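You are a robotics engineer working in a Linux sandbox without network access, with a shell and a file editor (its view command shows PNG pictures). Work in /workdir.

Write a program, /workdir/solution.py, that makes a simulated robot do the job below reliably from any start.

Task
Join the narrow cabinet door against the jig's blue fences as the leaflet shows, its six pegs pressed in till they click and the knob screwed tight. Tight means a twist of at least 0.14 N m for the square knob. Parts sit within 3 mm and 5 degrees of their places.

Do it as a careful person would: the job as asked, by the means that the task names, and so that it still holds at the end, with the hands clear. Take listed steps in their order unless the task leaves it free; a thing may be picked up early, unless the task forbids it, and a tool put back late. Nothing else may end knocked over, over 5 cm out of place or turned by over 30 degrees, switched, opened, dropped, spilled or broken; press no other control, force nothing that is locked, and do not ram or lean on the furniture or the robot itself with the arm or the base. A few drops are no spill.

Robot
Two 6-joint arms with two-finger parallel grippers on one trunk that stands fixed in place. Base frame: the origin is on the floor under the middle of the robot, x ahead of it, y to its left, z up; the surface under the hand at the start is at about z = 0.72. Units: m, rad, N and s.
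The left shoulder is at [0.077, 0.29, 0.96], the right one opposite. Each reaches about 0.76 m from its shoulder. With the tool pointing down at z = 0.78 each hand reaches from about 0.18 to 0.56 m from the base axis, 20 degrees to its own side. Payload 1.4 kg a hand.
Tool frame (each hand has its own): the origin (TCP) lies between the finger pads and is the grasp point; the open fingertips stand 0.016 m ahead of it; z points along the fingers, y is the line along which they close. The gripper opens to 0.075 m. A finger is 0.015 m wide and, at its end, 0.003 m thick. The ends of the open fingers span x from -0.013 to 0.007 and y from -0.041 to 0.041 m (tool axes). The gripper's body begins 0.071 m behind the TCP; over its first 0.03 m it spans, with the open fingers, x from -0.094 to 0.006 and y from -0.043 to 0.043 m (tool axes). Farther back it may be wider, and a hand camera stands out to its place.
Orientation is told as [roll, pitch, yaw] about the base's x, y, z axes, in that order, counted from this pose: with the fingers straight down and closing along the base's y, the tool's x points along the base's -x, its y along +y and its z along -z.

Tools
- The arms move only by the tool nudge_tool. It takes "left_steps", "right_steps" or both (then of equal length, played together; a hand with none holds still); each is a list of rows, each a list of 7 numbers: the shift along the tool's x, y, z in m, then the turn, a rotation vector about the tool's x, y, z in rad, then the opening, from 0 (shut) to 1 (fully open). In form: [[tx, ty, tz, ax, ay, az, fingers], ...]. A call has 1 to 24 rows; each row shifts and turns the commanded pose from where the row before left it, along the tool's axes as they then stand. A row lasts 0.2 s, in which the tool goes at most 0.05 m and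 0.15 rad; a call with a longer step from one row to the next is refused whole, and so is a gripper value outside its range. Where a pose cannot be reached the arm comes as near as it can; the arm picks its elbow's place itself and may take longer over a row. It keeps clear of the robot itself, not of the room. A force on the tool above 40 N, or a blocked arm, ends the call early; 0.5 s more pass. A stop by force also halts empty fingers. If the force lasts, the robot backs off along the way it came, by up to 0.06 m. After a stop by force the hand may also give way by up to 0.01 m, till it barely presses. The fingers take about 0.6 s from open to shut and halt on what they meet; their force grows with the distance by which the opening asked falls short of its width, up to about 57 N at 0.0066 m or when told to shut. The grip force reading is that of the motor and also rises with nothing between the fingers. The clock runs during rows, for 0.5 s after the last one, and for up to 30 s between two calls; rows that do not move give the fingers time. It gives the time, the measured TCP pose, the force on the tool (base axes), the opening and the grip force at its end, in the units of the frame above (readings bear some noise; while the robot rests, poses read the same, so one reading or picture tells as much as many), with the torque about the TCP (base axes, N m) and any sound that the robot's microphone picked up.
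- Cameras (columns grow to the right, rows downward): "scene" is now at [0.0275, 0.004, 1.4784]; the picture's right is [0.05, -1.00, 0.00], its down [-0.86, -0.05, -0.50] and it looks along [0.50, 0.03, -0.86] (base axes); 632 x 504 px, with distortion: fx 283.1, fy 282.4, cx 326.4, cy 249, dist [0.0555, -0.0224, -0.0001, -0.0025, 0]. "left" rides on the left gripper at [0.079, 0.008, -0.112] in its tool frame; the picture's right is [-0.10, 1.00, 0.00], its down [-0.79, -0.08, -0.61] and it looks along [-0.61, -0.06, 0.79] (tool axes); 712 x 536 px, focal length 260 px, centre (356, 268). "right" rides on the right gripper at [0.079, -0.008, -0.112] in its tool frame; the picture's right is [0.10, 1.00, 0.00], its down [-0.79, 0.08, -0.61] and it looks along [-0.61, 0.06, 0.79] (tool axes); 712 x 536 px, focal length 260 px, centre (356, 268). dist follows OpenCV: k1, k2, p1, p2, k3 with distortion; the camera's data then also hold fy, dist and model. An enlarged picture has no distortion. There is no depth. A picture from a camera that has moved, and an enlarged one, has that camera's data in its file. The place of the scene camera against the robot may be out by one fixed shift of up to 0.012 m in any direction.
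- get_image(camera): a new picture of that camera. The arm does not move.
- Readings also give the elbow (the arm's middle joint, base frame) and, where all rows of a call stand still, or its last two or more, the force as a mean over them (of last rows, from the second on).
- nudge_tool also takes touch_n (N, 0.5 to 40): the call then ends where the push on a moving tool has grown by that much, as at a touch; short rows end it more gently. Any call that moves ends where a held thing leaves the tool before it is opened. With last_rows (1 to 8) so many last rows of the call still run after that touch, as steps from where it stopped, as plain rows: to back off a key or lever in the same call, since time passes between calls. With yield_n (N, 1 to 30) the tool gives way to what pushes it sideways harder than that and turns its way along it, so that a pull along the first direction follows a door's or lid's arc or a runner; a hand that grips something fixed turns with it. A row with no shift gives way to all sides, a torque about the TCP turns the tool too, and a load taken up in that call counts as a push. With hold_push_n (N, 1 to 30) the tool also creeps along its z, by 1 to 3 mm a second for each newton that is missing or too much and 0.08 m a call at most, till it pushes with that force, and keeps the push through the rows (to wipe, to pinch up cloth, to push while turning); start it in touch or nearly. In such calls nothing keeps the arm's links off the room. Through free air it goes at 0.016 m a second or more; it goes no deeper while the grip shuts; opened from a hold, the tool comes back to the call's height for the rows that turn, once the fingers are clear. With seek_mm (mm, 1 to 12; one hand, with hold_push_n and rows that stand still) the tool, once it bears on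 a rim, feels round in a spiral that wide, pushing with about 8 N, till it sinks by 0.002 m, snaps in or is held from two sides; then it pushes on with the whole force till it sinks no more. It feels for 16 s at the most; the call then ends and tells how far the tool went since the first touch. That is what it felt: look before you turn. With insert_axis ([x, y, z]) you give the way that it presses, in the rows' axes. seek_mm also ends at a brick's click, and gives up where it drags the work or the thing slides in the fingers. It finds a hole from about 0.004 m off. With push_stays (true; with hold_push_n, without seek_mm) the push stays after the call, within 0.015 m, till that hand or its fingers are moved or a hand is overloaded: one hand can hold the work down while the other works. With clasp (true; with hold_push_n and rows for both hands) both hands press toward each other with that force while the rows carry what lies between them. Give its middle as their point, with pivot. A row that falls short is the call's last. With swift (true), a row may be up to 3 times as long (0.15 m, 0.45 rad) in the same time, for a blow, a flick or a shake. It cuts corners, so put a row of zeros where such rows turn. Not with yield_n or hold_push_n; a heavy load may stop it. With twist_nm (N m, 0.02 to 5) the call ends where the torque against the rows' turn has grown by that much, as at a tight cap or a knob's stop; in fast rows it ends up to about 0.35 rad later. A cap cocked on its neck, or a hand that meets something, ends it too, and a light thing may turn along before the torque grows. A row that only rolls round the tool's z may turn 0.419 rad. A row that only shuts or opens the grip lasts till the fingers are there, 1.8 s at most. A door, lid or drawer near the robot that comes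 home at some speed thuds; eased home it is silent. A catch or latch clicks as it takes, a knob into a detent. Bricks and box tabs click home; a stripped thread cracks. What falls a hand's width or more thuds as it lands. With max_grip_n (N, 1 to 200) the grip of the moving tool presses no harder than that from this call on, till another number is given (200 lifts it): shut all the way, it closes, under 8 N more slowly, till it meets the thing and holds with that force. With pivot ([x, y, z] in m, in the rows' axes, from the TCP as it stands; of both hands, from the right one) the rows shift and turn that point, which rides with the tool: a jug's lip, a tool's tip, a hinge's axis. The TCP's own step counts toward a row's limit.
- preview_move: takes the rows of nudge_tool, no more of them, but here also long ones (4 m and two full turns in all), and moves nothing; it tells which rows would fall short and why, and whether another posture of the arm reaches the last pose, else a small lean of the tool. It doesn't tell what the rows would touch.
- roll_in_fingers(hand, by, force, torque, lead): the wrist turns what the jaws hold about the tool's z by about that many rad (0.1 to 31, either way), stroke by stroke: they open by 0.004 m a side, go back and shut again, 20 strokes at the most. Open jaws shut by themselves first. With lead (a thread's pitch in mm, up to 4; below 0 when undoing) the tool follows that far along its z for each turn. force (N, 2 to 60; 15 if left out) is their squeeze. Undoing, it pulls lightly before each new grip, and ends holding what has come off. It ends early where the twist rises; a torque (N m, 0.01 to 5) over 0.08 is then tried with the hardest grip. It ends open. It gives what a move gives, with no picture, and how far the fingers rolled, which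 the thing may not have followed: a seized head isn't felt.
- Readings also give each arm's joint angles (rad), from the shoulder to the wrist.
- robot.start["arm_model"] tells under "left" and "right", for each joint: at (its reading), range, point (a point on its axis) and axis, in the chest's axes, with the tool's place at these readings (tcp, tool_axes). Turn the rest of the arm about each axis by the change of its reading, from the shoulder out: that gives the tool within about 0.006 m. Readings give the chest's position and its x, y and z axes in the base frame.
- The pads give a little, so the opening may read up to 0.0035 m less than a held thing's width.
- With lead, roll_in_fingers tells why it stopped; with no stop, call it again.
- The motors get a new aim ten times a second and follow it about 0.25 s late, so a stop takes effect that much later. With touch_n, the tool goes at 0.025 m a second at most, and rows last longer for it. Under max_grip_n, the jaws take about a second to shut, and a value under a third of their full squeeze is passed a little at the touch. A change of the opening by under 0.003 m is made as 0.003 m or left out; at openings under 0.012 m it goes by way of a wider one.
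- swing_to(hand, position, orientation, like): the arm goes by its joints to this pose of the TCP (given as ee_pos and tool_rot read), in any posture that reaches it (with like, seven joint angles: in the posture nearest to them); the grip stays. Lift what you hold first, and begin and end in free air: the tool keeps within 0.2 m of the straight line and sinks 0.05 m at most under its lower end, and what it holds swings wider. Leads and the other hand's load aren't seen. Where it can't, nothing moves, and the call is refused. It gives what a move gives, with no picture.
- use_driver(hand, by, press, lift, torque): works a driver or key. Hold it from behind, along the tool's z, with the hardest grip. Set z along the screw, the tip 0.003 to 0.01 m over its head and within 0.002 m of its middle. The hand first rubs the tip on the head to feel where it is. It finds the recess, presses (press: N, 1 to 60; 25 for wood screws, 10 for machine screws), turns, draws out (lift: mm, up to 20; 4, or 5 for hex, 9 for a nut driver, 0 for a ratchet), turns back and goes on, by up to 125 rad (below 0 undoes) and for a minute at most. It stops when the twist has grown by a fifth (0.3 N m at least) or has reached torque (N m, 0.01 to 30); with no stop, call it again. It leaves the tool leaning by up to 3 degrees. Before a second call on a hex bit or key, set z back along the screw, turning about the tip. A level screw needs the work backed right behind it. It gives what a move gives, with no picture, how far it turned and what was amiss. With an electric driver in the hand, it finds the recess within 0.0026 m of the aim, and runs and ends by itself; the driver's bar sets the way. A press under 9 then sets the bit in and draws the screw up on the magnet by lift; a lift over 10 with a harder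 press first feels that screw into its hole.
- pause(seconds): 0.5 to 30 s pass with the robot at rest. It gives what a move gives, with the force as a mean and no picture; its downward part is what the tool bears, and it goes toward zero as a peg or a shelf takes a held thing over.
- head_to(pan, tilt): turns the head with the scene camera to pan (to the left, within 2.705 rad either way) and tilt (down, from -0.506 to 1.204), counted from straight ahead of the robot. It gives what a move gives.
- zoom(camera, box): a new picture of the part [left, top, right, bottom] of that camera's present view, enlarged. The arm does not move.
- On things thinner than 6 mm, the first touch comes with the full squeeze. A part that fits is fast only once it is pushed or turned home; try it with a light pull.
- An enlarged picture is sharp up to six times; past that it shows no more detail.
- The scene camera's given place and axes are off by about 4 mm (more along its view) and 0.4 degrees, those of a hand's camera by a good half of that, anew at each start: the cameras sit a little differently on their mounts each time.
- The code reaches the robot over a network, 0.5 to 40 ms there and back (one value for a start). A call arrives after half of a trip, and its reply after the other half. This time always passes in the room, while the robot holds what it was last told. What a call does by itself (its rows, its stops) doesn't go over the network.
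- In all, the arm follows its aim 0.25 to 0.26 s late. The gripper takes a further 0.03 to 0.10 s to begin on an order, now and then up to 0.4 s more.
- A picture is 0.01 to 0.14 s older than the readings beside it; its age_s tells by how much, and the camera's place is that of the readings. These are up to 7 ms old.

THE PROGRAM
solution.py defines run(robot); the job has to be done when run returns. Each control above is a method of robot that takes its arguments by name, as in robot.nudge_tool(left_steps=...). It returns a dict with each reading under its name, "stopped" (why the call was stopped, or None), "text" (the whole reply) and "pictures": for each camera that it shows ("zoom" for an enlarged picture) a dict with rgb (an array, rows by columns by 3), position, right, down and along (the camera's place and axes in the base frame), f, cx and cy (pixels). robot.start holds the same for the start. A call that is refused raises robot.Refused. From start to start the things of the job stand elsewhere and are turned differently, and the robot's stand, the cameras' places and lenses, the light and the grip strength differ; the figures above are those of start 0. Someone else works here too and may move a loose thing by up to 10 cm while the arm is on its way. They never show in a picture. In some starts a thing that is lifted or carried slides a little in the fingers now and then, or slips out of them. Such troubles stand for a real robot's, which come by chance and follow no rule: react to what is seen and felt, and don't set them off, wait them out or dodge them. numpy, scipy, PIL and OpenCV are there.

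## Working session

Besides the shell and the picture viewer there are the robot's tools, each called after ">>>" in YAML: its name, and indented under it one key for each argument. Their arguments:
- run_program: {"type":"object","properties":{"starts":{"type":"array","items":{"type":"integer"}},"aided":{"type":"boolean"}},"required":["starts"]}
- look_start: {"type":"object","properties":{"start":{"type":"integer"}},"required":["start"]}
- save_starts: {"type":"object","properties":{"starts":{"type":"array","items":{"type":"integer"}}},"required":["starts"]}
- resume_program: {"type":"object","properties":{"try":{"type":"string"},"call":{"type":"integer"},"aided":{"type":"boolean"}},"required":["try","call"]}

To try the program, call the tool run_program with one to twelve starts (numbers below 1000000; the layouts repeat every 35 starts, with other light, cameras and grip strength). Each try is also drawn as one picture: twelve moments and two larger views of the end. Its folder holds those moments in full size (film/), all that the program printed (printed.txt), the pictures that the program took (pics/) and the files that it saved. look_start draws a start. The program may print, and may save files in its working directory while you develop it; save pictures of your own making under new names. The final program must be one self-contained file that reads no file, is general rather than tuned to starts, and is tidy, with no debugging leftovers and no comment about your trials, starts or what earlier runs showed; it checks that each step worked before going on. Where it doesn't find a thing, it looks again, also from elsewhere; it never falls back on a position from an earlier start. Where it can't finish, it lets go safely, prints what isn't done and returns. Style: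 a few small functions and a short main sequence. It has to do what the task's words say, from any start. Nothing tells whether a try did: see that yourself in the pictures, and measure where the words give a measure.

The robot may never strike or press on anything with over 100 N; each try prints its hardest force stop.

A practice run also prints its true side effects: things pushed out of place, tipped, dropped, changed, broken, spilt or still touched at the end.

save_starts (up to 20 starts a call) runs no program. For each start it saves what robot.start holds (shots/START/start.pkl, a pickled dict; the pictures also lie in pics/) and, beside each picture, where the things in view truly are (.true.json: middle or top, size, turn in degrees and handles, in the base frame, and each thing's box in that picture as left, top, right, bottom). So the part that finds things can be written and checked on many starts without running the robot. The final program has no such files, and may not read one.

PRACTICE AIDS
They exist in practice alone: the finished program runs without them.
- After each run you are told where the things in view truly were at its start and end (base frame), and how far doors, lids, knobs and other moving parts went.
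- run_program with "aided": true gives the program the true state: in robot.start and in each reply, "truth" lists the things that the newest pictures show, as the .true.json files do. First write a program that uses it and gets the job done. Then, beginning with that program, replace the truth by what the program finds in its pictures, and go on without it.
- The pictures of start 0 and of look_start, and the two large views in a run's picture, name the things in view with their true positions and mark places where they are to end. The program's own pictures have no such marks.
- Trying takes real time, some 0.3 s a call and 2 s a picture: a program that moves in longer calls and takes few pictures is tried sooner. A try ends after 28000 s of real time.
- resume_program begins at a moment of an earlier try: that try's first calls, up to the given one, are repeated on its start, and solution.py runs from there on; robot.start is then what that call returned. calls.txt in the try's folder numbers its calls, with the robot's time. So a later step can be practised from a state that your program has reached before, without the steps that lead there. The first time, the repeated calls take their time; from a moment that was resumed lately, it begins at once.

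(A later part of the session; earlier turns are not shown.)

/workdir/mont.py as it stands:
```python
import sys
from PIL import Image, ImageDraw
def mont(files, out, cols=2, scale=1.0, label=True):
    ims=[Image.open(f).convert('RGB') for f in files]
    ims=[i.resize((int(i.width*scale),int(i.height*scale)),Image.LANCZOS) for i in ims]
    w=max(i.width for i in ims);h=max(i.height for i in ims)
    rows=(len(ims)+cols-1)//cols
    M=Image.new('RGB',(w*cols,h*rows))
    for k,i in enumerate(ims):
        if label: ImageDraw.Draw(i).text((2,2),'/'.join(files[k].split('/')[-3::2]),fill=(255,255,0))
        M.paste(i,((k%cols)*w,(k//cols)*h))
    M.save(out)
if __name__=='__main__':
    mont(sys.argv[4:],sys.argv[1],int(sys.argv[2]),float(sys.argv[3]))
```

```bash
cd /workdir && cat src/70_frame.py src/80_pegs.py src/85_knob.py src/89_work.py src/90_main.py; cat exp/util.py exp/e2.py; cat sm.sh lg.sh
```

```text
# ---------------------------------------------------------------- joining the frame

Slot = namedtuple("Slot", "kind x y yaw short aside")
SLOTS = [Slot("stile", -0.021, -0.165, 0, np.arange(0.016, 0.12, 0.02), 0.004),
         Slot("rail", -0.065, -0.02, 0, (0.028, 0.04, 0.055), 0.011),
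         Slot("panel", -0.065, -0.0925, 0, (0.019, 0.03, 0.045), 0.004),
         Slot("rail", -0.065, -0.165, 0, (0.028, 0.04, 0.055), 0.011),
         Slot("panel", -0.065, -0.2375, 0, (0.019, 0.03, 0.045), 0.004),
         Slot("knob rail", -0.065, -0.31, 0, (0.028, 0.04, 0.055), 0.011),
         Slot("stile", -0.109, -0.165, np.pi, (0.028, 0.04), 0.004)]
Face = namedtuple("Face", "reach floor top opening")
FRONTS = {"stile": Face(0.021, 0.005, 0.019, 0.07), "panel": Face(0.029, 0.003, 0.0113, 0.05),
          "rail": Face(0.0452, 0.003, 0.0114, 0.011)}
SIDES = {"stile": Face(0.165, 0.009, 0.019, 0.013), "panel": Face(0.052, 0.004, 0.0127, 0.013),
         "rail": Face(0.02, 0.009, 0.019, 0.013)}
DOOR_PLAY = sliding(0.002, 0.008)


def home_of(bench, slot):
    return bench.jig.pose @ flat(slot.x, slot.y, BOARD - TABLE, slot.yaw)


def offset(bench, part, slot):
    """How far the part lies beyond and to the left of its place, and by how much it is turned."""
    x, y, _ = apply(inverse(bench.jig.pose), part.place)
    return x - slot.x, y - slot.y, wrap(heading(part.pose) - heading(bench.jig.pose), np.pi)


def touching(face, way, tilt):
    """The hand's pose, from the middle of a part's foot, with the fingers on the face that is pushed this way."""
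    axes = tool_axes(0, tilt)
    fingers = hand_points(face.opening)[0][:2 * len(FINGER_POINTS)] @ axes.T
    floor = fingers[:, 2].min() - face.floor
    low = fingers[fingers[:, 2] < floor + face.top]
    contact = low[low @ way > (low @ way).max() - 0.0008].mean(0)
    return pose(-face.reach * way - (contact[0], contact[1], floor), axes)


def come_beside(bench, part, faces, way, travel):
    """Lowers the fingers next to the part. Gives the arm, and its pose when it touches."""
    face, along = faces[part.kind.split()[-1]], bench.jig.pose[:3, :3] @ way
    holds = np.array([touching(face, way, tilt * DEG) for tilt in (22, 28, 10, 34, 0, 40, -12, 48)])
    askew = wrap(heading(part.pose) - heading(bench.jig.pose), np.pi)
    tools = shifted(pose(part.place, bench.jig.pose[:3, :3]) @ holds, np.cross(askew * UP, -face.reach * along))
    costs = np.array([strain(bench, arm, shifted(tools, -0.005 * along), face.opening, [])
                      + strain(bench, arm, shifted(tools, (travel + 0.004) * along), face.opening, bench.things)
                      + 0.7 * np.arange(len(holds)) for arm in bench.arms])
    if costs.min() == np.inf:
        raise Trouble(f"the {part.kind} can't be pushed")
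    side, best = np.unravel_index(costs.argmin(), costs.shape)
    arm, touch, planned = bench.arms[side], tools[best], part.pose
    arm.opening = face.opening
    bench.travel(arm, shifted(touch, 0.025 * UP - 0.005 * along))
    find_again(bench, arm, part, 0.0005)
    part.pose = planned
    lower(arm, shifted(touch, -0.005 * along))
    debug("beside", arm.side, round(np.arcsin(-touch[2, 0]) / DEG), arm.miss(touch) * -1000)
    return arm, touch


def push_forward(bench, part, way, more):
    """Pushes the part this far towards the back fence; aiming further by some more gives the force."""
    forward = bench.jig.pose[:3, 0]
    arm, touch = come_beside(bench, part, FRONTS, np.array([1.0, 0, 0]), way)
    for share in np.linspace(0, 1, int(way / 0.03) + 2)[1:]:
        arm.move(shifted(touch, (share * way - 0.004) * forward), pace=0.12, touch_n=18)
    arm.shift(arm.miss(shifted(touch, (way + more) * forward)), touch_n=16)
    debug("pushed", arm, twist_to(shifted(touch, way * forward), arm.pose))
    part.pose = shifted(part.pose, forward * np.clip(-arm.miss(touch) @ forward, 0, way))
    back = shifted(arm.pose, -0.006 * forward)
    arm.move(back, shifted(back, HOVER * UP - 0.01 * forward))


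def nudge_aside(bench, part, way):
    """The opening fingers shift the part this far to the left."""
    arm, _ = come_beside(bench, part, SIDES, np.array([0, np.sign(way), 0]), 0.0)
    planned = part.pose
    find_again(bench, arm, part, 0.0005)
    gap = clearance(arm.pose[None], *hand_points(arm.width), [part])[0]
    debug("nudge", part.kind, arm.side, way * 1000, gap * 1000)
    narrow = arm.opening
    arm.grip(arm.width + 2 * (gap + abs(way)))
    arm.grip(narrow)
    part.pose = shifted(planned, way * bench.jig.pose[:3, 1])
    arm.move(shifted(arm.pose, 0.025 * UP))


def slide_home(bench, part, slot):
    """First sideways into line, then forward into the groove, till the head camera shows it in its place."""
    guided = (slot.kind.endswith("rail") or slot.yaw) and not bench.play.size
    for count in range(10):
        bench.inspect(part, sliding(0.004, 0.003 / part.shape.radius))
        beyond, left, askew = offset(bench, part, slot)
        debug("offset", part.kind, beyond * 1000, left * 1000, askew / DEG)
        allowed = min(0.0008 + 0.00025 * count, 0.002)
        if beyond < -0.01 and not (-0.0022 if guided else -0.008) < left < 0.002:
            nudge_aside(bench, part, -left + 0.0005)
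        elif -beyond + abs(askew) * SIDES[part.kind.split()[-1]].reach > allowed + 0.0004:
            push_forward(bench, part, -beyond, min(0.0035 + 0.0015 * count, 0.009))
        elif left < -allowed and not guided:
            nudge_aside(bench, part, -left + 0.0015)
        else:
            return
    raise Trouble(f"the {part.kind} does not go home")


def square_up(bench):
    """Brings the closed frame back against the fences by its front stile."""
    bench.play = DOOR_PLAY
    slide_home(bench, bench.joined[len(SLOTS) - 1], SLOTS[-1])


def lined_up(bench, slot):
    """The part that already lies on the board in front of this slot, if any."""
    for part in bench.loose:
        beyond, left, askew = offset(bench, part, slot)
        facing = slot.kind != "stile" or np.cos(heading(part.pose) - heading(home_of(bench, slot))) > 0
        if part.kind == slot.kind and facing and lies_flat(part.pose) and abs(part.place[2] - BOARD) < 0.003 and abs(askew) < 0.1:
            if -slot.short[-1] - 0.01 < beyond < 0.003 and -0.015 < left < 0.004:
                return part
    return None


def join(bench, slot):
    home, part = home_of(bench, slot), lined_up(bench, slot)
    if part is None:
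        flips = (0,) if slot.kind == "stile" else (0, np.pi)
        goals = [shifted(home, bench.jig.pose[:3, :3] @ (-short, -slot.aside, 0)) @ flat(0, 0, 0, flip)
                 for short in slot.short for flip in flips]
        arm, goal = Route(bench, slot.kind, goals, 20 * np.repeat(slot.short, len(flips))).fetch()
        part = arm.held
        put_down(bench, arm, goal)
    slide_home(bench, part, slot)
    bench.loose.remove(part)
    bench.joined.append(part)

# ---------------------------------------------------------------- the pegs

HOLES = [(x, y) for y in (-0.31, -0.165, -0.02) for x in (-0.03, -0.1)]
PEG_TIP = np.array([0, 0, -0.017])


def bring_over(bench, arm, goal, part, spot, tip):
    """Brings the held thing's tip to just above a spot of the part. Gives the spot, and the tip in the tool's frame."""
    above = pose(apply(part.pose, spot) + 0.005 * UP - tip, goal[:3, :3])
    bench.travel(arm, shifted(above @ arm.hold, 0.018 * UP))
    bench.look(arm, part, sliding(0.001, 0.003))
    check_hold(arm)
    point = apply(inverse(arm.hold), tip)
    lower(arm, pose(apply(part.pose, spot) + 0.005 * UP - tip, goal[:3, :3]) @ arm.hold, point)
    if not bench.look(arm, part, sliding(0.0007, 0.002), apply(part.pose, spot) + np.outer((0, 0.015), UP)):
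        raise Trouble(f"the {part.kind} is not where it was")
    return apply(part.pose, spot), point


def fit_in(bench, kind, part, spot, tip, depth, force):
    """Fetches a thing and lets its tip down past the spot; where it bears on the rim, it tries again close by."""
    goals = [flat(*apply(part.pose, spot) - tip - (depth + 0.002) * UP, k * 15 * DEG) for k in range(24)]
    arm, goal = Route(bench, kind, goals).fetch()
    for aside in (0, 0.002, -0.002, 0, 0.0038, -0.0038):
        rim, point = bring_over(bench, arm, goal, part, spot, tip)
        aim = rim + aside * np.cross(UP, arm.pose[:3, 1])
        if aside:
            arm.creep(aim + 0.003 * UP, point, force)
        arm.creep(aim - depth * UP, point, force)
        debug("depth", kind, round(np.arcsin(-arm.pose[2, 0]) / DEG), aside, (rim - arm.bearing(point)) * 1000, arm.force)
        if rim[2] - arm.bearing(point)[2] > 0.003:
            arm.origin = None
            return arm
        arm.ease()
    raise Trouble(f"the {kind} does not go into its place")


def hover_over(bench, peg, stile, mouth):
    """Brings a hand over the peg in this hole, to where it sees its height. Gives the arm and the grip."""
    seated = pose(apply(stile.pose, mouth) + 0.005 * UP)
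    grips = [grip for grip in grips_of(Thing("peg", seated)) if -0.1 < -grip.hold[2, 0] < 0.72]
    costs = np.array([strains(bench, arm, peg, grips, seated[None])[:, 0] + [grip.cost for grip in grips] for arm in bench.arms])
    side, best = np.unravel_index(costs.argmin(), costs.shape)
    peg.pose = shifted(seated, 0.004 * UP)
    hover(bench, bench.arms[side], peg, grips[best])
    return bench.arms[side], grips[best]


def peg_height(bench, arm, peg, stile, mouth):
    """How far the head of the peg in this hole stands off the stile."""
    for guess, lean in ((0.001, 0.01), (0.005, 0.05), (0.008, 0.08)):
        peg.pose = pose(apply(stile.pose, mouth) + (0.005 + guess) * UP)
        root = spread(0.0004 + 0.012 * lean, 0.0004 + 0.012 * lean, 0.0025, lean, lean, 0)
        if bench.look(arm, peg, root, apply(peg.pose, peg.shape.points)) > 0.62:
            debug("proud", (peg.place[2] - 0.005 - DOOR_TOP) * 1000, np.arccos(peg.pose[2, 2]) / DEG)
            return peg.place[2] - 0.005 - DOOR_TOP
    raise Trouble("the peg is not in its hole")


def press(arm, stile, mouth, force):
    """Presses the held peg down its hole and lets go. Tells whether it clicked."""
    arm.grip(0.0, max_grip_n=200)
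    clicked = arm.creep(apply(stile.pose, mouth) - 0.03 * UP, apply(inverse(arm.hold), PEG_TIP), force)
    debug("clicked", clicked, arm.force)
    arm.ease()
    let_go(arm)
    return clicked


def set_peg(bench, hole):
    """Presses a peg into the hole till it clicks. A hand that lies far over only starts it, and takes it anew."""
    square_up(bench)
    place = apply(bench.jig.pose, (*hole, DOOR_TOP - TABLE))
    stile, mouth = min(((part, mouth) for part in bench.joined for mouth in part.shape.holes),
                       key=lambda pair: norm(apply(pair[0].pose, pair[1]) - place))
    peg = next((peg for peg in bench.loose if norm(peg.place - place - 0.007 * UP) < 0.008 and peg.pose[2, 2] > 0.9), None)
    clicked = False
    if peg is None:
        arm = fit_in(bench, "peg", stile, mouth, PEG_TIP, 0.006, 7)
        peg = arm.held
        clicked = press(arm, stile, mouth, 31 if -0.25 < -arm.pose[2, 0] < 0.68 else 10)
    for count in range(4):
        arm, grip = hover_over(bench, peg, stile, mouth)
        if peg_height(bench, arm, peg, stile, mouth) < (0.0013 if clicked else 0.0005 * count - 0.001 * (count == 0)):
            bench.loose.remove(peg)
            bench.joined.append(peg)
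            return
        peg.pose = pose(peg.place)
        close_on(bench, arm, peg, grip)
        clicked = press(arm, stile, mouth, 31) or clicked
    raise Trouble("the peg does not go home")

# ---------------------------------------------------------------- the knob

STUD_FOOT, STUD_TOP = np.array([0, 0, 0.019]), np.array([0, 0, 0.031])
STEP = 15 * DEG
SEATING, FIRM = 0.12, 0.3


def about(place, angle):
    """A clockwise turn about the upright through this place."""
    return flat(*place, -angle) @ pose(-place)


def sweep(bench, arm, knob, tool):
    """Through how many steps the hand can turn the knob from this pose on, and at what strain."""
    costs = strain(bench, arm, np.array([about(knob.place, k * STEP) @ tool for k in range(13)]), 0.055, [knob])
    count = int(np.argmax(np.r_[costs, np.inf] > 7)) - 1
    return count, costs[:count + 1].mean() if count > 0 else np.inf


def best_stroke(bench, knob):
    """The arm, grip and number of steps of the longest easy turn."""
    grips = [grip._replace(opening=0.055) for grip in grips_of(knob) if grip.cost < 10 and grip.hold[2, 0] <= 1e-6]
    options = [(arm, grip, *sweep(bench, arm, knob, knob.pose @ grip.hold)) for arm in bench.arms for grip in grips]
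    return max(options, key=lambda o: min(o[2], 7) + 0.2 * o[2] - 0.3 * o[3] + 3 * o[1].hold[2, 0] + (o[0] is bench.active))[:3]


def knob_height(bench, arm, knob, rail):
    """How far the knob's foot stands off the door."""
    knob.pose = flat(*rail.place[:2], knob.place[2], heading(knob.pose))
    if bench.look(arm, knob, spread(0.002, 0.002, 0.002, 0.01, 0.01, 0.1), apply(knob.pose, knob.shape.points)) < 0.45:
        raise Trouble("the knob is not on its stud")
    return knob.place[2] - DOOR_TOP


def set_knob(bench, rail):
    """Fetches the knob and lets it down over the stud."""
    arm = fit_in(bench, "knob", rail, STUD_TOP, np.zeros(3), 0.012, 4)
    knob = arm.held
    knob.pose = flat(*apply(rail.pose, STUD_FOOT) + 0.0045 * UP, heading(arm.pose @ inverse(arm.hold)))
    arm.ease()
    let_go(arm)
    return knob


def stroke(bench, knob, rail, firm):
    """Takes the knob and turns it once, keeping the door at the fences. Tells whether the twist stopped it."""
    arm, grip, steps = best_stroke(bench, knob)
    if steps < 1:
        raise Trouble("no hand can turn the knob")
    hover(bench, arm, knob, grip)
    knob_height(bench, arm, knob, rail)
    close_on(bench, arm, knob, grip)
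    angle, pace, twist = (min(20 * DEG, steps * STEP), 0.13, FIRM) if firm else (steps * STEP, 0.4, SEATING)
    start, back = arm.pose, (home_of(bench, SLOTS[5])[:3, 3] - rail.place + (0.001 * firm, 0, 0)).clip(-0.005, 0.005) * (1, 1, 0)
    arm.move(*[shifted(about(knob.place, share * angle) @ start, share * back) for share in np.linspace(0, 1, 9)[1:]],
             pace=pace, twist_nm=twist)
    resisted = "torque" in arm.stopped
    knob.pose = about(knob.place, heading(start) - heading(arm.pose)) @ knob.pose
    debug("turned", arm.side, firm, round(wrap(heading(start) - heading(arm.pose)) / DEG), "z", (knob.place[2] - DOOR_TOP) * 1000, back * 1000, resisted)
    let_go(arm)
    return resisted


def screw_knob(bench):
    """Runs the knob down its stud; once it seats, slow strokes tighten it."""
    square_up(bench)
    rail = bench.joined[5]
    knob = next((thing for thing in bench.loose if thing.kind == "knob" and thing.pose[2, 2] > 0.95
                 and norm(thing.place - apply(rail.pose, STUD_FOOT)) < 0.009), None) or set_knob(bench, rail)
    careful = 0
    for _ in range(70):
        resisted = stroke(bench, knob, rail, careful > 0)
        if resisted and careful and knob_height(bench, bench.active, knob, rail) < 0.0015:
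            bench.loose.remove(knob)
            bench.joined.append(knob)
            return
        careful = 2 if resisted else max(0, careful - 1)
    raise Trouble("the knob does not get tight")

# ---------------------------------------------------------------- the job

STEPS = [slot.kind for slot in SLOTS] + ["peg"] * len(HOLES) + ["knob"]


def empty_hands(bench):
    """Puts back what a hand still holds, or else lets it down where it is."""
    for arm in bench.arms:
        if arm.held and arm.origin is not None:
            with contextlib.suppress(Trouble, bench.robot.Refused):
                put_down(bench, arm, arm.origin)
        if arm.held and arm.origin is not None:
            arm.follow(arm.solve(straight(arm.pose, shifted(arm.pose, (TABLE - arm.pose[2, 3]) * UP)), arm.q)[0], 0.1, touch_n=6)
        if arm.held:
            let_go(arm)


def go_on(bench):
    """Joins the next part in the leaflet's order."""
    done = len(bench.joined)
    if done < len(SLOTS):
        join(bench, SLOTS[done])
    elif done < len(SLOTS) + len(HOLES):
        set_peg(bench, HOLES[done - len(SLOTS)])
    else:
        screw_knob(bench)


def attempt(bench, step):
    """Does a step; after a mishap it looks at the table anew and tries again, less bound to the easiest way."""
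    for count in range(8):
        try:
            if count:
                empty_hands(bench)
                bench.survey(by_head=count % 3 > 0)
            bench.whim = 2.0 * max(0, count - 1)
            return step(bench)
        except (Trouble, bench.robot.Refused) as trouble:
            debug("trouble")
            reason = trouble
    raise Trouble(reason)


def calibrate(bench):
    for arm in bench.arms:
        bench.calibrate(arm)


def withdraw(bench):
    """Leaves both hands empty and away from the table."""
    for step in (empty_hands, lambda _: bench.use(None)):
        with contextlib.suppress(Trouble, bench.robot.Refused):
            step(bench)


def run(robot):
    try:
        bench = Bench(robot)
    except (Trouble, robot.Refused) as trouble:
        print(f"Nothing is done: {trouble}.")
        return
    try:
        attempt(bench, calibrate)
        while len(bench.joined) < len(STEPS):
            attempt(bench, go_on)
        attempt(bench, square_up)
    except Trouble as trouble:
        print(f"Stopped, because {trouble}. Not done:", ", ".join(STEPS[len(bench.joined):]) or "the last check against the fences")
    withdraw(bench)

import pickle,time,traceback,sys
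np.set_printoptions(precision=2,suppress=True,linewidth=200)
def overlay(fit,k=0):
    pic=fit.pictures[k]; im=pic.rgb.copy(); u=fit.project(pic,fit.visible())[0]
    for w in u: cv2.circle(im,(int(w[0]*16),int(w[1]*16)),10,(255,0,0),-1,cv2.LINE_AA,4)
    return im
COUNT=[0]; LOG=[]; CALLS=[0]
def save(name,im):
    COUNT[0]+=1; cv2.imwrite(f'o{COUNT[0]:03d}_{name}.jpg',im[...,::-1]); return COUNT[0]
def mm(t): return np.r_[t[:3]*1000,t[3:]/DEG].round(1)
def log(*a):
    s=f'[{CALLS[0]}] '+' '.join(f'{x:.3f}' if isinstance(x,float) else str(x) for x in a)
    with open('log.txt','a') as f: f.write(s+'\n')
def debug(what,*a):
    if what=='look':
        fit,arm,focus=a; n=save('look',np.hstack([overlay(fit,k) for k in range(len(fit.pictures))])); P=fit.poses()
        log(f'o{n} look',arm.side,f'{fit.overall:.2f}','arm',mm(twist_to(fit.starts[0],P[0])),*([focus.kind,f'{fit.matches[0]:.2f}',mm(twist_to(fit.starts[1],P[1]))[[0,1,5]]] if focus else []))
    elif what=='inspect':
        fit,part=a; n=save('inspect',overlay(fit)); log(f'o{n} inspect',part.kind,f'{fit.matches[0]:.2f} {fit.overall:.2f}',mm(twist_to(fit.starts[0],fit.poses()[0]))[:3])
    elif what=='press':
        arm,miss=a; log('  press',(miss*1000).round(1),'flex',((arm.bearing((0,0,0))-arm.pose[:3,3])*1000).round(1),arm.force,arm.reply.get('heard',''))
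    elif what=='hold':
        fit,arm,thing=a; n=save('hold',overlay(fit)); log(f'o{n} hold',thing.kind,f'{fit.matches[0]:.2f} w{arm.width*1000:.1f}',mm(twist_to(fit.starts[1],fit.poses()[1])))
    elif what=='grasp':
        arm,thing,target=a; log('grasp',arm.side,thing.kind,thing.place.round(3),'tilt',round(np.arcsin(-target[2,0])/DEG),'miss',mm(twist_to(target,arm.pose)),arm.force)
    elif what=='put':
        arm,thing,goal=a; log('put',arm.side,thing.kind,goal[:3,3].round(3),'miss',mm(twist_to(goal,arm.pose@inverse(arm.hold))),arm.force)
    elif what=='peg':
        view,peg,seen=a; f=Fit([view.picture],view.camera,np.eye(4),FIXED,[(seen,FIXED)]); n=save('peg',overlay(f)); log(f'o{n} peg {seen.match:.2f}',mm(twist_to(peg.pose,seen.pose)))
    elif what=='shift':
        arm,by,before,step=a; log('  shift',(by*1000).round(1),'err',((arm.pose-before)[:3,3]*1000-by*1000).round(1),'dq',(step[:3]*1000).round(0),'q3 %.2f'%arm.q[2],arm.force)
    elif what=='trouble': log('TROUBLE',' < '.join(f.name for f in traceback.extract_tb(sys.exc_info()[2])[::-1]),repr(sys.exc_info()[1]))
    elif what=='fallen': log('fallen',a[1][0][1].kind,[(round(float(s),2),round(float(t.match),2),round(np.arccos(min(1,t.pose[2,2]))/DEG)) for s,t in sorted(a[1],key=lambda o:-o[0])[:3]])
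    elif what=='found':
        b,view=a; im=view.picture.rgb.copy()
        for t in b.loose:
            f=Fit([view.picture],view.camera,np.eye(4),FIXED,[(t,FIXED)])
            for w in f.project(view.picture,f.visible())[0]: cv2.circle(im,(int(w[0]*16),int(w[1]*16)),10,(255,0,0),-1,cv2.LINE_AA,4)
        n=save('found',im); log(f'o{n} found, missing',b.missing(),[(t.kind,round(float(t.match),2),round(np.arccos(min(1,t.pose[2,2]))/DEG)) for t in b.loose if t.kind!='peg' and (t.match<.86 or not lies_flat(t.pose))])
        th=lambda t:(t.kind,t.pose)
        pickle.dump(dict(png=cv2.imencode('.png',view.picture.rgb)[1],f=view.picture.f,centre=view.picture.centre,call=CALLS[0],camera=view.camera,jig=b.jig.pose,leaflet=b.leaflet.pose,loose=list(map(th,b.loose)),joined=list(map(th,b.joined)),lost=list(map(th,b.lost))),open(f'found{n:03d}.pkl','wb'))
    elif what=='pushed': log('pushed',mm(a[1]),a[0].force)
    else: log(what,*a)
REC=[]
_send=Arm.send
def _rec(self,commands,**o):
    q0,c0=self.q,self.command; r=_send(self,commands,**o)
    REC.append(dict(call=CALLS[0],side=self.side,q0=q0,c0=c0,commands=np.array(commands),q=self.q,c=self.command,lead=self.lead,read=self.read,pose=self.pose,o=o,reply={k:v for k,v in self.reply.items() if k!='pictures'},by=sys._getframe(2).f_code.co_name))
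    return r
Arm.send=_rec
def dump(): pickle.dump(REC,open('rec.pkl','wb'))
class Counted:
    def __init__(s,r): s.r=r; s.start=r.start; s.Refused=r.Refused
    def __getattr__(s,n):
        f=getattr(s.r,n)
        def g(**k):
            CALLS[0]+=1; r=f(**k)
            extra=[l for l in r['text'].split('\n') if l and not l.startswith(('left_','right_','left joints','right joints','time','chest','head','stops so'))] if n in('nudge_tool','roll_in_fingers','pause','swing_to') else []
            if extra: log('   >',' | '.join(extra)[:400])
            return r
        return g
def checkpoint(b,name):
    b.use(None)
    th=lambda t:(t.kind,t.pose)
    d=dict(start={k:v for k,v in b.robot.start.items() if k!='truth'},jig=b.jig.pose,leaflet=b.leaflet.pose,head=b.head,scene=b.robot.get_image(camera='scene')['pictures']['scene'],front=b.front,left=b.left,loose=list(map(th,b.loose)),joined=list(map(th,b.joined)),
      active=b.arms.index(b.active) if b.active else None,arms=[{k:getattr(a,k) for k in 'errors covariance q opening read command mount width force taut'.split()} for a in b.arms],calls=0)
    d['calls']=CALLS[0]; pickle.dump(d,open(f'cp_{name}.pkl','wb')); log('CHECKPOINT',name)
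def restore(robot,path):
    d=pickle.load(open(path,'rb')); r=Counted(robot); r.start=d['start']; CALLS[0]=d['calls']
    b=Bench.__new__(Bench); b.robot=r; b.arms=[Arm(r,'left'),Arm(r,'right')]
    for a,s in zip(b.arms,d['arms']): a.__dict__.update(s)
    b.jig,b.leaflet=Thing('jig',d['jig']),Thing('leaflet',d['leaflet']); b.scene=Picture(d['scene']); b.head,b.front,b.left=d['head'],d['front'],d['left']
    b.loose,b.joined=[Thing(*t) for t in d['loose']],[Thing(*t) for t in d['joined']]; b.active=None if d['active'] is None else b.arms[d['active']]
    b.lost=[]; b.focus=None; b.whim=0.0; b.play=DOOR_PLAY if len(b.joined)>=7 else FIXED; b.furnish(); return b
def bare_arms(robot,n):
    now=robot.start; r=Counted(robot); r.start=pickle.load(open(f'/workdir/shots/{n}/start.pkl','rb')); arms=[Arm(r,'left'),Arm(r,'right')]
    for a in arms: a.note(now); a.command=a.read; a.opening=a.width
    return arms

def stages(b,t0,last=14):
    while len(b.joined)<last:
        attempt(b,go_on); k=len(b.joined); log('DONE',k-1,round(time.time()-t0))
        if k in (7,13): checkpoint(b,str(k))
    if last==14: attempt(b,square_up)
    b.use(None); log('FINAL',[(np.array(offset(b,p,s))*(1000,1000,1/DEG)).round(1).tolist() for p,s in zip(b.joined,SLOTS)])
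    print('done')
def inject(chance,kinds,seed):
    """fake slips for practice"""
    rng=np.random.default_rng(seed); follow=Arm.follow
    def fake(self,path,pace,**o):
        if self.held and self.held.kind in kinds and sys._getframe(1).f_code.co_name=='travel' and len(path)>25 and rng.random()<chance:
            k=int(len(path)*rng.uniform(.15,.9)); follow(self,path[:k],pace,**o)
            log('INJECT',self.held.kind,(self.pose@inverse(self.hold))[:3,3].round(3))
            self.grip(self.width+.012); self.grip(0.0); self.swing(self.read); self.lose()
        return follow(self,path,pace,**o)
    Arm.follow=fake
def run(robot):
    t0=time.time(); b=None
    try:
        b=Bench(Counted(robot)); log('missing',b.missing(),'front',b.front,'left',b.left,'jig',b.jig.place)
        for arm in b.arms: b.calibrate(arm)
        stages(b,t0)
    except Exception as e:
        log(traceback.format_exc()); print('FAILED',repr(e))
    dump()
#!/bin/bash
# sm.sh NNN [starts] : events per start
r=$1; shift
for d in $(if [ $# -gt 0 ]; then for s in $@; do echo runs/${r}_start$s; done; else ls -dv runs/${r}_*; fi); do
 echo "== $(basename $d) $(grep -h missing $d/log.txt | head -1 | grep -o "missing \[[^]]*\]" | grep -v '\[\]')"
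 grep -v "^ " $d/log.txt | grep "DONE\|TROUBLE\|left the tool\|thud\|FINAL\|crack\|passed its limit" | sed -E "s/^\[([0-9]+)\] DONE ([0-9]+).*/<\2>/; s/.*left the tool.*/SLIP/; s/.*heard: thud.*/thud/; s/^\[([0-9]+)\] TROUBLE ([a-z_]+) < ([a-z_]+).* [A-Za-z]+\((.*)\)/\1:\2<\3 \4/; s/.*passed its limit at ([0-9]+) N.*/FORCE\1/" | tr '\n' ' ' | sed -E 's/(<[0-9]+> )+(<[0-9]+>)/\2/g' | cut -c1-${W:-700}; echo
done
#!/bin/bash
# lg.sh RUN [from-call] [to-call] : compact log
awk -v a=${2:-0} -v b=${3:-99999} '{n=substr($1,2)+0} /^\[/{on=(n>=a&&n<=b)} on' runs/$1/log.txt | grep -v '^ *[~^]*$' | sed -E 's/ +/ /g; s/\[ /[/g; s/ \]/]/g' | cut -c1-${W:-150}
```

```bash
cd /workdir && W=900 ./sm.sh 046; ls runs/046_start105 | head -5; tail -5 runs/046_start107/calls.txt; tail -3 runs/046_start107/log.txt
```

```text
== 046_start105 
<9> 806:lose<check_hold 'the peg has slipped out of the fingers' <11> 1169:draw_out<fetch "the peg can't be taken" 1206:travel<put_down 'the place is out of reach' 1310:fetch<fit_in 'the peg could not be brought into reach' 1343:find_peg_again<pick 'the peg is not where it was' 1385:lose<check_hold 'the peg has slipped out of the fingers' 1398:find_peg_again<pick 'the peg is not where it was' 1425:search<any 'no peg is in sight' 1437:find_peg_again<draw_out 'the peg is not where it was' 

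== 046_start106 
<8> 723:peg_height<set_peg 'the peg is not in its hole' <9> SLIP 813:lose<send 'the peg has slipped out of the fingers' <11> 1166:search<any 'no peg is in sight' 1173:search<any 'no peg is in sight' 1180:search<any 'no peg is in sight' 1187:search<any 'no peg is in sight' 1194:search<any 'no peg is in sight' 1201:search<any 'no peg is in sight' 1208:search<any 'no peg is in sight' 1215:search<any 'no peg is in sight' 

== 046_start107 
<13> [1682] FINAL [[-1.5, -2.8, -0.2], [-1.5, -2.5, -0.3], [-1.2, -2.2, -0.3], [-1.4, -2.2, -0.3], [-1.7, -1.5, -0.1], [-2.0, -1.9, -0.2], [-0.8, -1.6, -0.2]] 

== 046_start108 
<5> 414:find_again<pick 'the stile is not where it was' 440:find_again<pick 'the stile is not where it was' 491:find_again<come_beside 'the stile is not where it was' 499:search<any 'no stile is in sight' 527:find_again<come_beside 'the stile is not where it was' <8> 1031:peg_height<set_peg 'the peg is not in its hole' 1047:peg_height<set_peg 'the peg is not in its hole' <13> [1880] FINAL [[-0.8, -1.5, -0.0], [-1.5, -1.6, -0.1], [-0.9, -1.0, -0.2], [-1.3, -1.3, -0.1], [-1.3, -0.6, -0.3], [-1.7, -0.6, -0.1], [-0.5, -0.6, -0.1]] 

== 046_start109 
<8> SLIP 833:lose<send 'the peg has slipped out of the fingers' <13> [2088] FINAL [[-1.6, -2.1, -0.3], [-1.3, -1.9, -0.5], [-1.5, -1.4, -0.2], [-1.7, -1.5, -0.4], [-2.2, -0.7, -0.2], [-2.4, -1.4, -0.4], [-1.0, -1.0, -0.3]] 

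== 046_start110 
63:find_again<come_beside 'the stile is not where it was' <12> 1395:move<stroke 'the way is out of reach' 1655:move<stroke 'the way is out of reach' <13> [1782] FINAL [[-0.9, -1.5, -0.0], [-1.5, -1.5, -0.4], [-1.1, -1.4, -0.2], [-1.6, -1.2, -0.3], [-1.4, -0.8, -0.2], [-1.7, -0.8, -0.4], [-0.8, -0.2, -0.0]] 

== 046_start111 
<1> 152:find_again<pick 'the panel is not where it was' <3> SLIP 297:lose<send 'the panel has slipped out of the fingers' <11> 1692:close_on<pick "the fingers don't get round the peg" <12> SLIP 1884:lose<send 'the knob has slipped out of the fingers' <13> [2405] FINAL [[-1.2, -1.8, -0.1], [-1.8, -1.6, -0.2], [-0.9, -1.8, -0.2], [-1.5, -1.4, -0.0], [-1.2, -0.9, -0.2], [-1.1, -1.3, -0.1], [-0.5, -0.9, -0.0]] 

== 046_start112 
<2> FORCE40 FORCE40 <3> 335:find_again<come_beside 'the panel is not where it was' <10> 

== 046_start113 
<3> 298:_answer<call 'it found no way there; nothing moved' <8> 826:fit_in<set_peg 'the peg does not go into its place' <13> [1798] FINAL [[-1.2, -2.2, -0.1], [-1.8, -1.6, -0.7], [-1.0, -1.8, -0.6], [-2.1, -1.4, -0.6], [-1.3, -0.7, -0.5], [-0.2, -1.1, -0.7], [-1.2, -0.4, -0.1]] 

== 046_start114 
<0> 93:find_again<pick 'the rail is not where it was' <10> SLIP 1170:lose<send 'the peg has slipped out of the fingers' <11> 1368:find_peg_again<pick 'the peg is not where it was' 1379:find_peg_again<pick 'the peg is not where it was' <13> [2064] FINAL [[-0.9, -3.1, -0.1], [-1.8, -2.4, -0.5], [-0.9, -2.6, -0.3], [-2.0, -2.5, -0.2], [-1.5, -1.9, -0.3], [-2.0, -2.2, -0.3], [-1.4, -1.0, -0.1]] 

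== 046_start115 
<4> 352:find_again<draw_out 'the knob rail is not where it was' 377:find_again<draw_out 'the knob rail is not where it was' 400:find_again<draw_out 'the knob rail is not where it was' 436:find_again<draw_out 'the knob rail is not where it was' 461:find_again<draw_out 'the knob rail is not where it was' 469:draw_out<fetch "the knob rail can't be taken" 475:draw_out<fetch "the knob rail can't be taken" 481:draw_out<fetch "the knob rail can't be taken" 

== 046_start116 missing ['stile']

calls.txt
cp_7.pkl
film
film.png
found001.pkl
1678 2148.3 s nudge_tool
1679 2150.0 s nudge_tool
1680 2151.5 s nudge_tool
1681 2153.5 s swing_to
1682 2153.5 s zoom
[1682] o197 inspect stile 0.93 0.87 [-0.1  0.1  0.2]
[1682] offset stile -0.753 -1.625 -0.210
[1682] FINAL [[-1.5, -2.8, -0.2], [-1.5, -2.5, -0.3], [-1.2, -2.2, -0.3], [-1.4, -2.2, -0.3], [-1.7, -1.5, -0.1], [-2.0, -1.9, -0.2], [-0.8, -1.6, -0.2]]
```

```bash
cd /workdir && W=170 ./lg.sh 046_start105 1130 1400 | grep -v "press\|shift" | head -120
```

```text
[1135] > heard: snap
[1135] clicked True [2.4 -0.5 14.]
[1141] o181 look left 0.82 arm [0.1 1.4 -0. 0. -0. 0.1] peg 0.74 [-0.2 -0.3 0.]
[1141] proud -1.110 0.113
[1141] DONE 11 1618
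[1144] o182 inspect stile 0.91 0.83 [-0.1 -0.1 -0.1]
[1144] offset stile -2.369 -0.990 0.727
[1146] o183 look left 0.78 arm [-0.2 -0.9 -0.3 0. -0. -0.] stile 0.87 [-0.2 -0.8 -0.]
[1152] beside left 22 [-4.3 -0.22 0.15]
[1154] pushed [-1.7 0.1 0. 0.1 0.5 0.2] [-5.4 -0.1 5.8]
[1158] o184 inspect stile 0.90 0.82 [-0.1 -0.1 -0.1]
[1158] offset stile -1.188 -0.727 0.324
[1160] o185 look left 0.78 arm [0.2 -0.6 -0.1 0. -0.1 0.] stile 0.90 [-0.2 -0.9 0.]
[1163] beside left 22 [-5. -0.25 0.87]
[1165] pushed [-0.4 0.4 0. -0.2 1. 0.2] [-5. 1. 4.4]
[1169] o186 inspect stile 0.89 0.81 [-0.1 -0.1 -0.]
[1169] offset stile -0.295 -0.464 0.038
[1169] TROUBLE draw_out < fetch < fit_in < set_peg < go_on < attempt Trouble("the peg can't be taken")
[1175] o187 found, missing [] [('knob', 0.61, 0)]
[1176] o188 inspect stile 0.90 0.82 [-0.1 -0.2 -0.]
[1176] offset stile -0.302 -0.437 0.062
[1176] plan peg right 1000.651 1.651
[1178] o189 look right 0.84 arm [0.1 -0.4 -0.1 0. -0.1 0.1]
[1178] o190 peg 0.73 [-0.8 -0.8 0. 0. 0. 0.3]
[1189] o191 look right 0.86 arm [-0.2 -0.6 -0.5 0. 0.1 0.] peg 0.71 [0.2 0.3 0.]
[1203] grasp right peg [0.6 -0.18 0.74] tilt 30 miss [0. -0.2 0.2 -0.1 0.7 0.] [-2.7 -1.5 0.5]
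[1206] o192 hold peg 0.82 w12.5 [0. 0.1 0. -0. 1.8 0.]
[1206] TROUBLE travel < put_down < fetch < fit_in < set_peg < go_on < attempt Trouble('the place is out of reach')
[1207] > stopped in row 6 (right hand): the force on the tool changed by as much as was asked; the commanded pose now lies on the row's line, as far along as the tool got
[1218] o193 found, missing [] [('knob', 0.61, 0)]
[1219] o194 inspect stile 0.91 0.82 [-0.1 -0.2 -0.]
[1219] offset stile -0.309 -0.436 0.064
[1222] o195 look right 0.91 arm [0. -0.7 0. -0. -0.1 -0.]
[1222] o196 peg 0.86 [0.1 -0.6 0. 0. 0. -0.4]
[1234] drawn right peg False [24.25 14. 0.] 30 [-1.42 -0.68 -0.56] [-4.8 -0.2 0.6]
[1236] o197 look right 0.84 arm [-0.3 -1.4 0.3 -0. -0. -0.]
[1236] o198 peg 0.66 [-11.2 -6.2 2. 0. 0. 161.]
[1236] plan peg right 19.716 3.189
[1238] o199 look right 0.85 arm [0.4 -1.1 -0.4 -0. 0. -0.]
[1238] o200 peg 0.53 [7.9 1.3 0. 0. -0. 4.]
[1238] plan peg right 20.352 3.824
[1240] o201 look right 0.85 arm [-0.9 0.1 0. -0. 0. 0.1]
[1240] o202 peg 0.86 [-12. -3.3 -2. -119.2 -15.6 119.2]
[1243] o203 look right 0.92 arm [0.3 -0. -0.1 -0.1 -0. -0.]
[1243] o204 peg 0.88 [0.2 0. 0. 0. 0. -0.1]
[1253] drawn right peg False [14. 24.25 0.] 30 [-0.49 0.51 -1.06] [-4. -0.6 2.1]
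[1255] o205 look right 0.84 arm [0.2 -1. 0.2 -0. -0.1 -0.1]
[1255] o206 peg 0.91 [-9.8 -10.2 0. 46.8 -80.9 -46.6]
[1257] o207 look right 0.90 arm [-0.3 0.3 -0.3 -0. -0. 0.1]
[1257] o208 peg 0.85 [0.3 -0.4 0. 0. 0. -0.3]
[1267] drawn right peg False [24.25 14. 0.] 30 [-0.81 0.28 -0.42] [-3.3 -1. 0.7]
[1269] o209 look right 0.82 arm [0. -1.3 -0.1 -0. -0. -0.1]
[1269] o210 peg 0.68 [-11.6 -6.3 2. -0. -0. -178.9]
[1269] plan peg right 19.905 3.378
[1271] o211 look right 0.80 arm [-0.1 0.3 -0.4 0. 0. 0.]
[1271] o212 peg 0.81 [-4.1 -2.6 -2. -109.7 -30. 109.5]
[1274] o213 look right 0.93 arm [0.4 -1.2 0.3 0. -0.1 -0.1]
[1274] o214 peg 0.89 [0.2 0.4 0. 0. 0. 0.2]
[1287] drawn right peg False [24.25 14. 0.] 30 [-0.7 -0.21 -0.84] [-3.3 -1.1 0.7]
[1289] o215 look right 0.84 arm [-0.3 -0.7 -0. -0.1 -0. -0.1]
[1289] o216 peg 0.67 [-11.3 -6.8 2. 0. 0. 179.8]
[1289] plan peg right 19.797 3.270
[1291] o217 look right 0.81 arm [0.1 1.1 -0.2 -0. 0.1 0.1]
[1291] o218 peg 0.74 [-3.7 -1.9 -2. -110.5 -29.1 110.3]
[1294] o219 look right 0.90 arm [0.4 -1.5 0. 0.1 -0.1 -0.]
[1294] o220 peg 0.86 [0. -0.2 0. 0. 0. 0.3]
[1306] drawn right peg False [28. -0. 0.] 30 [-0.45 -0.45 -1.94] [-3.6 -1.6 -0.5]
[1308] o221 look right 0.83 arm [-0.3 -0.3 -0.2 -0.1 0. 0.]
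[1308] o222 peg 0.72 [-13.8 0.8 2. -0. -0. -163.7]
[1308] plan peg right 19.955 3.428
[1310] o223 look right 0.89 arm [-0.1 -0. -0.1 -0. -0.1 0.]
[1310] o224 peg 0.53 [6.6 1.3 0. 0. 0. -18.]
[1310] TROUBLE fetch < fit_in < set_peg < go_on < attempt Trouble('the peg could not be brought into reach')
[1319] o225 inspect stile 0.90 0.82 [-0.1 -0.2 -0.]
[1319] offset stile -0.314 -0.443 0.065
[1321] o226 look right 0.82 arm [1.2 0.8 -0.9 -0. 0.1 0.]
[1327] o227 found, missing [] [('knob', 0.61, 0)]
[1330] o228 look right 0.88 arm [-1.2 1.3 -0.1 0. 0. 0.2]
[1330] o229 peg 0.79 [0.3 -0.5 0. 0. 0. -0.1]
[1339] drawn right peg False [24.25 14. 0.] 30 [-1.25 0.7 -1.14] [-4.5 -0.7 -0.2]
[1341] o230 look right 0.83 arm [0.2 -0.9 -0.1 0. -0. -0.]
[1341] o231 peg 0.71 [-15.6 -7.4 2. 0. 0. -11.9]
[1341] plan peg right 19.938 3.525
[1343] o232 look right 0.84 arm [-0.1 0.1 -0.1 -0. 0.1 -0.]
[1343] o233 peg 0.49 [2.4 0.6 -2. 14. -89.2 -14.4]
[1343] TROUBLE find_peg_again < pick < fetch < fit_in < set_peg < go_on < attempt Trouble('the peg is not where it was')
[1351] o234 found, missing [] [('knob', 0.61, 0)]
[1352] o235 inspect stile 0.91 0.82 [-0.1 -0.2 -0.]
[1352] offset stile -0.312 -0.433 0.064
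[1355] o236 look right 0.91 arm [-0.3 0.1 0.2 -0. -0. 0.1]
[1355] o237 peg 0.88 [0.2 -0.6 0. 0. 0. -0.2]
[1361] drawn right peg False [24.25 14. 0.] 30 [-1.61 0.3 -1.34] [-4.3 -0.2 1.1]
[1363] o238 look right 0.83 arm [-0.2 -0.7 -0.2 -0. -0.1 -0.]
[1363] o239 peg 0.69 [-12.2 -7.5 2. 0. 0. 161.7]
[1363] plan peg right 21.287 3.879
[1365] o240 look right 0.89 arm [0.5 -1.3 -0.2 0. -0.1 -0.]
[1365] o241 peg 0.52 [7.8 1.3 0. -0. -0. -15.2]
[1365] plan peg right 21.605 4.197
[1367] o242 look right 0.81 arm [-0.2 -0.2 0.3 -0. 0. -0.]
[1367] o243 peg 0.61 [-3.3 -3.4 0. -0. -0. -14.2]
[1373] o244 look right 0.84 arm [0.4 -0.5 -0.2 -0.1 0. -0.1] peg 0.43 [-0.3 -0.5 -0.1]
[1383] grasp right peg [0.65 -0.18 0.73] tilt 45 miss [-0.2 -0.1 -0.5 -0.2 0.5 -0.1] [-3. -1.2 1.1]
[1385] TROUBLE lose < check_hold < pick < fetch < fit_in < set_peg < go_on < attempt Trouble('the peg has slipped out of the fingers')
[1393] o245 found, missing [] [('knob', 0.61, 0)]
[1394] o246 inspect stile 0.92 0.82 [-0.1 -0.2 -0.1]
[1394] offset stile -0.310 -0.443 0.067
[1396] o247 look right 0.90 arm [-0.2 0.4 0.3 0.1 -0.1 0.1]
[1396] o248 peg 0.53 [9.7 4. 2. 100.8 41.7 -100.8]
[1396] plan peg right 24.694 7.529
[1398] o249 look right 0.81 arm [-0.2 0.3 0.5 -0. -0.1 -0.1]
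[1398] o250 peg 0.48 [-4.1 3. 0. -0. -0. -165.5]
[1398] TROUBLE find_peg_again < pick < fetch < fit_in < set_peg < go_on < attempt Trouble('the peg is not where it was')
```

```bash
cd /workdir && R=runs/046_start105 && python mont.py /tmp/m.jpg 3 0.7 $R/o190_peg.jpg $R/o192_hold.jpg $R/o196_peg.jpg $R/o198_peg.jpg $R/o200_peg.jpg $R/o202_peg.jpg && ls $R/o187* $R/o193* && python -c "
import cv2
im=cv2.imread('$R/o187_found.jpg'); print(im.shape); cv2.imwrite('/tmp/a.jpg',cv2.resize(im,None,fx=.7,fy=.7))"
```

```text
runs/046_start105/o187_found.jpg
runs/046_start105/o193_found.jpg
(904, 1895, 3)
```

View /tmp/m.jpg

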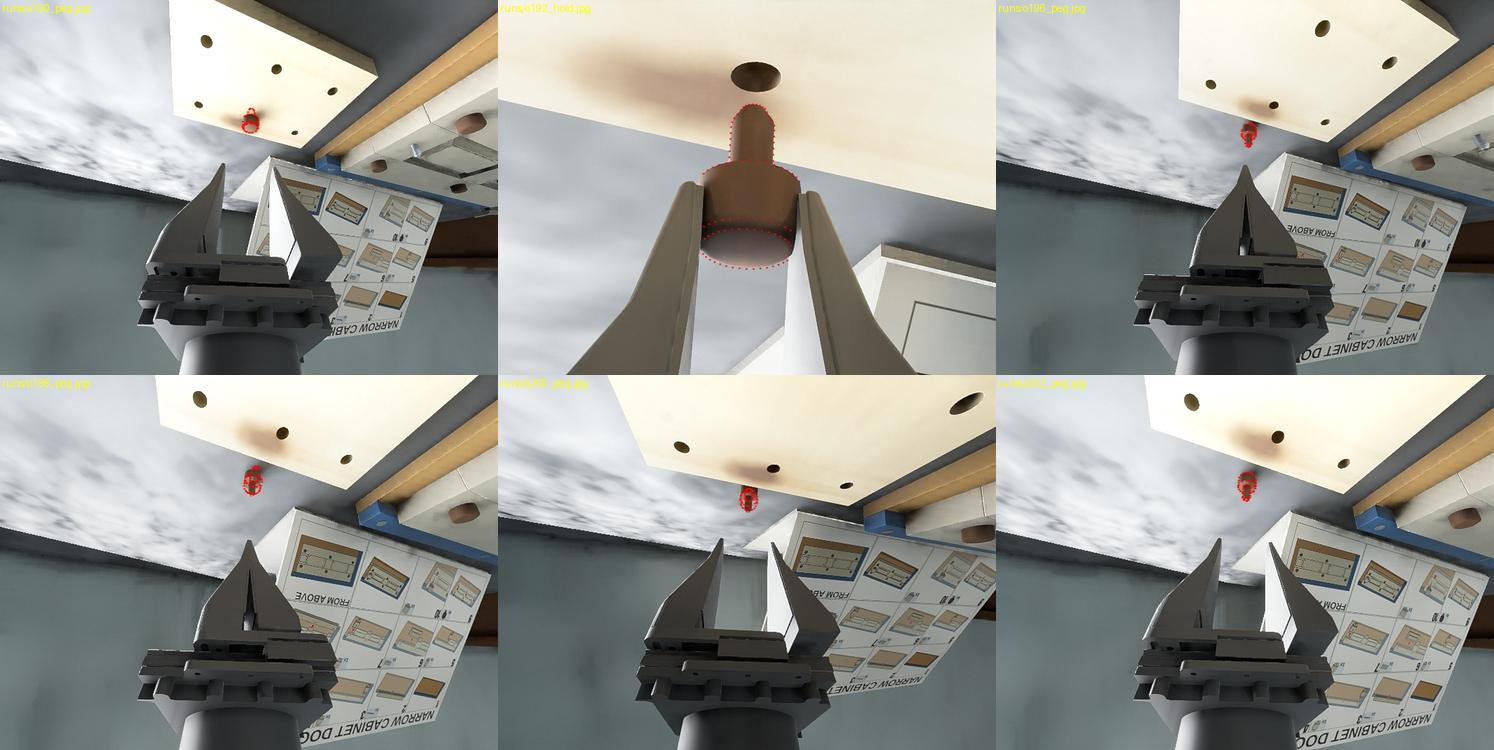

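View /tmp/a.jpg

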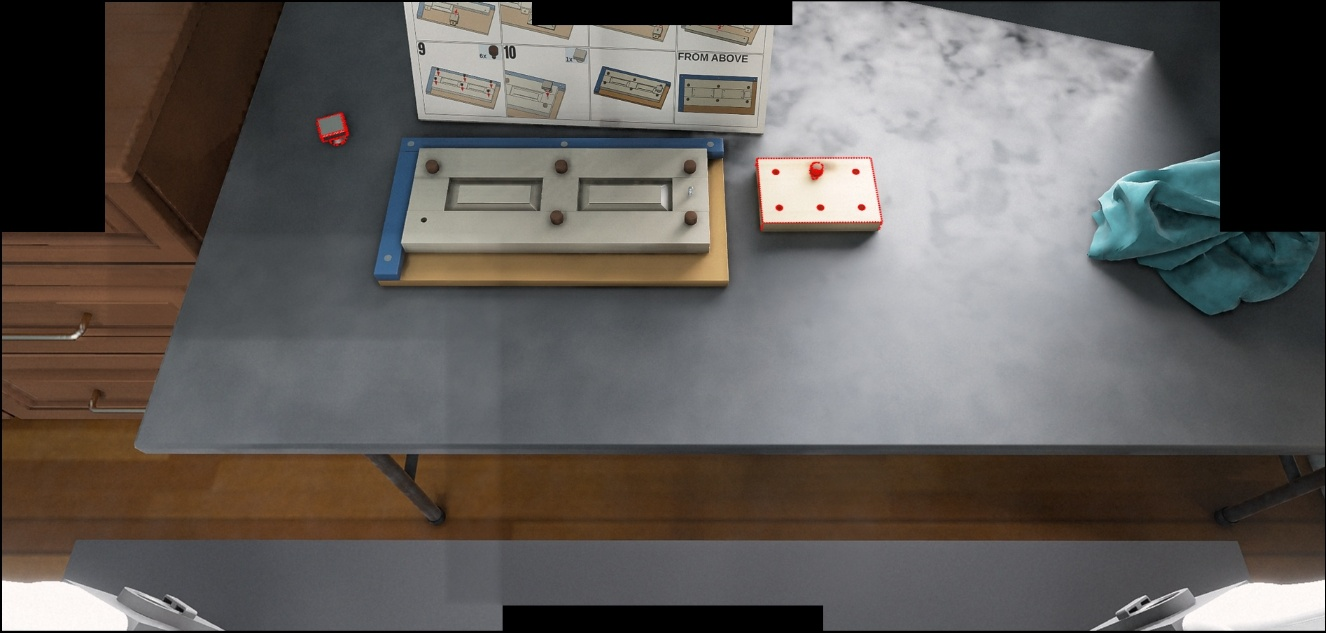

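```bash
cd /workdir && for s in 105 106 107 108 109 110 111 112 113 114 115 116; do d=runs/046_start$s; echo $s $(stat -c %y $d/o001_found.jpg | cut -c12-19) $(stat -c %y $d/log.txt | cut -c12-19) $(tail -1 $d/calls.txt) pics $(grep -c "zoom\|get_image" $d/calls.txt); done; nproc; awk '{print $4}' runs/046_start107/calls.txt | sort | uniq -c; ls runs/046_start107/pics | wc -l
```

```text
105 07:15:07 07:48:23 1437 1711.2 s get_image pics 307
106 07:14:49 07:43:17 1215 1391.5 s zoom pics 256
107 07:15:08 07:58:42 1682 2153.5 s zoom pics 246
108 07:14:30 08:07:02 1880 2432.3 s zoom pics 339
109 07:14:51 08:10:42 2088 2713.9 s zoom pics 323
110 07:14:51 08:04:35 1782 2366.5 s zoom pics 295
111 07:14:50 08:16:29 2405 3005.1 s zoom pics 373
112 07:14:28 07:42:22 1182 1416.6 s get_image pics 201
113 07:14:27 08:04:49 1797 2276.2 s zoom pics 284
114 07:15:08 08:10:49 2064 2623.2 s zoom pics 337
115 07:15:05 07:27:04 481 650.7 s zoom pics 126
116 07:14:31 07:14:50 15 16.1 s get_image pics 10
2
    121 get_image
      1 head_to
   1392 nudge_tool
     43 swing_to
    125 zoom
498
```

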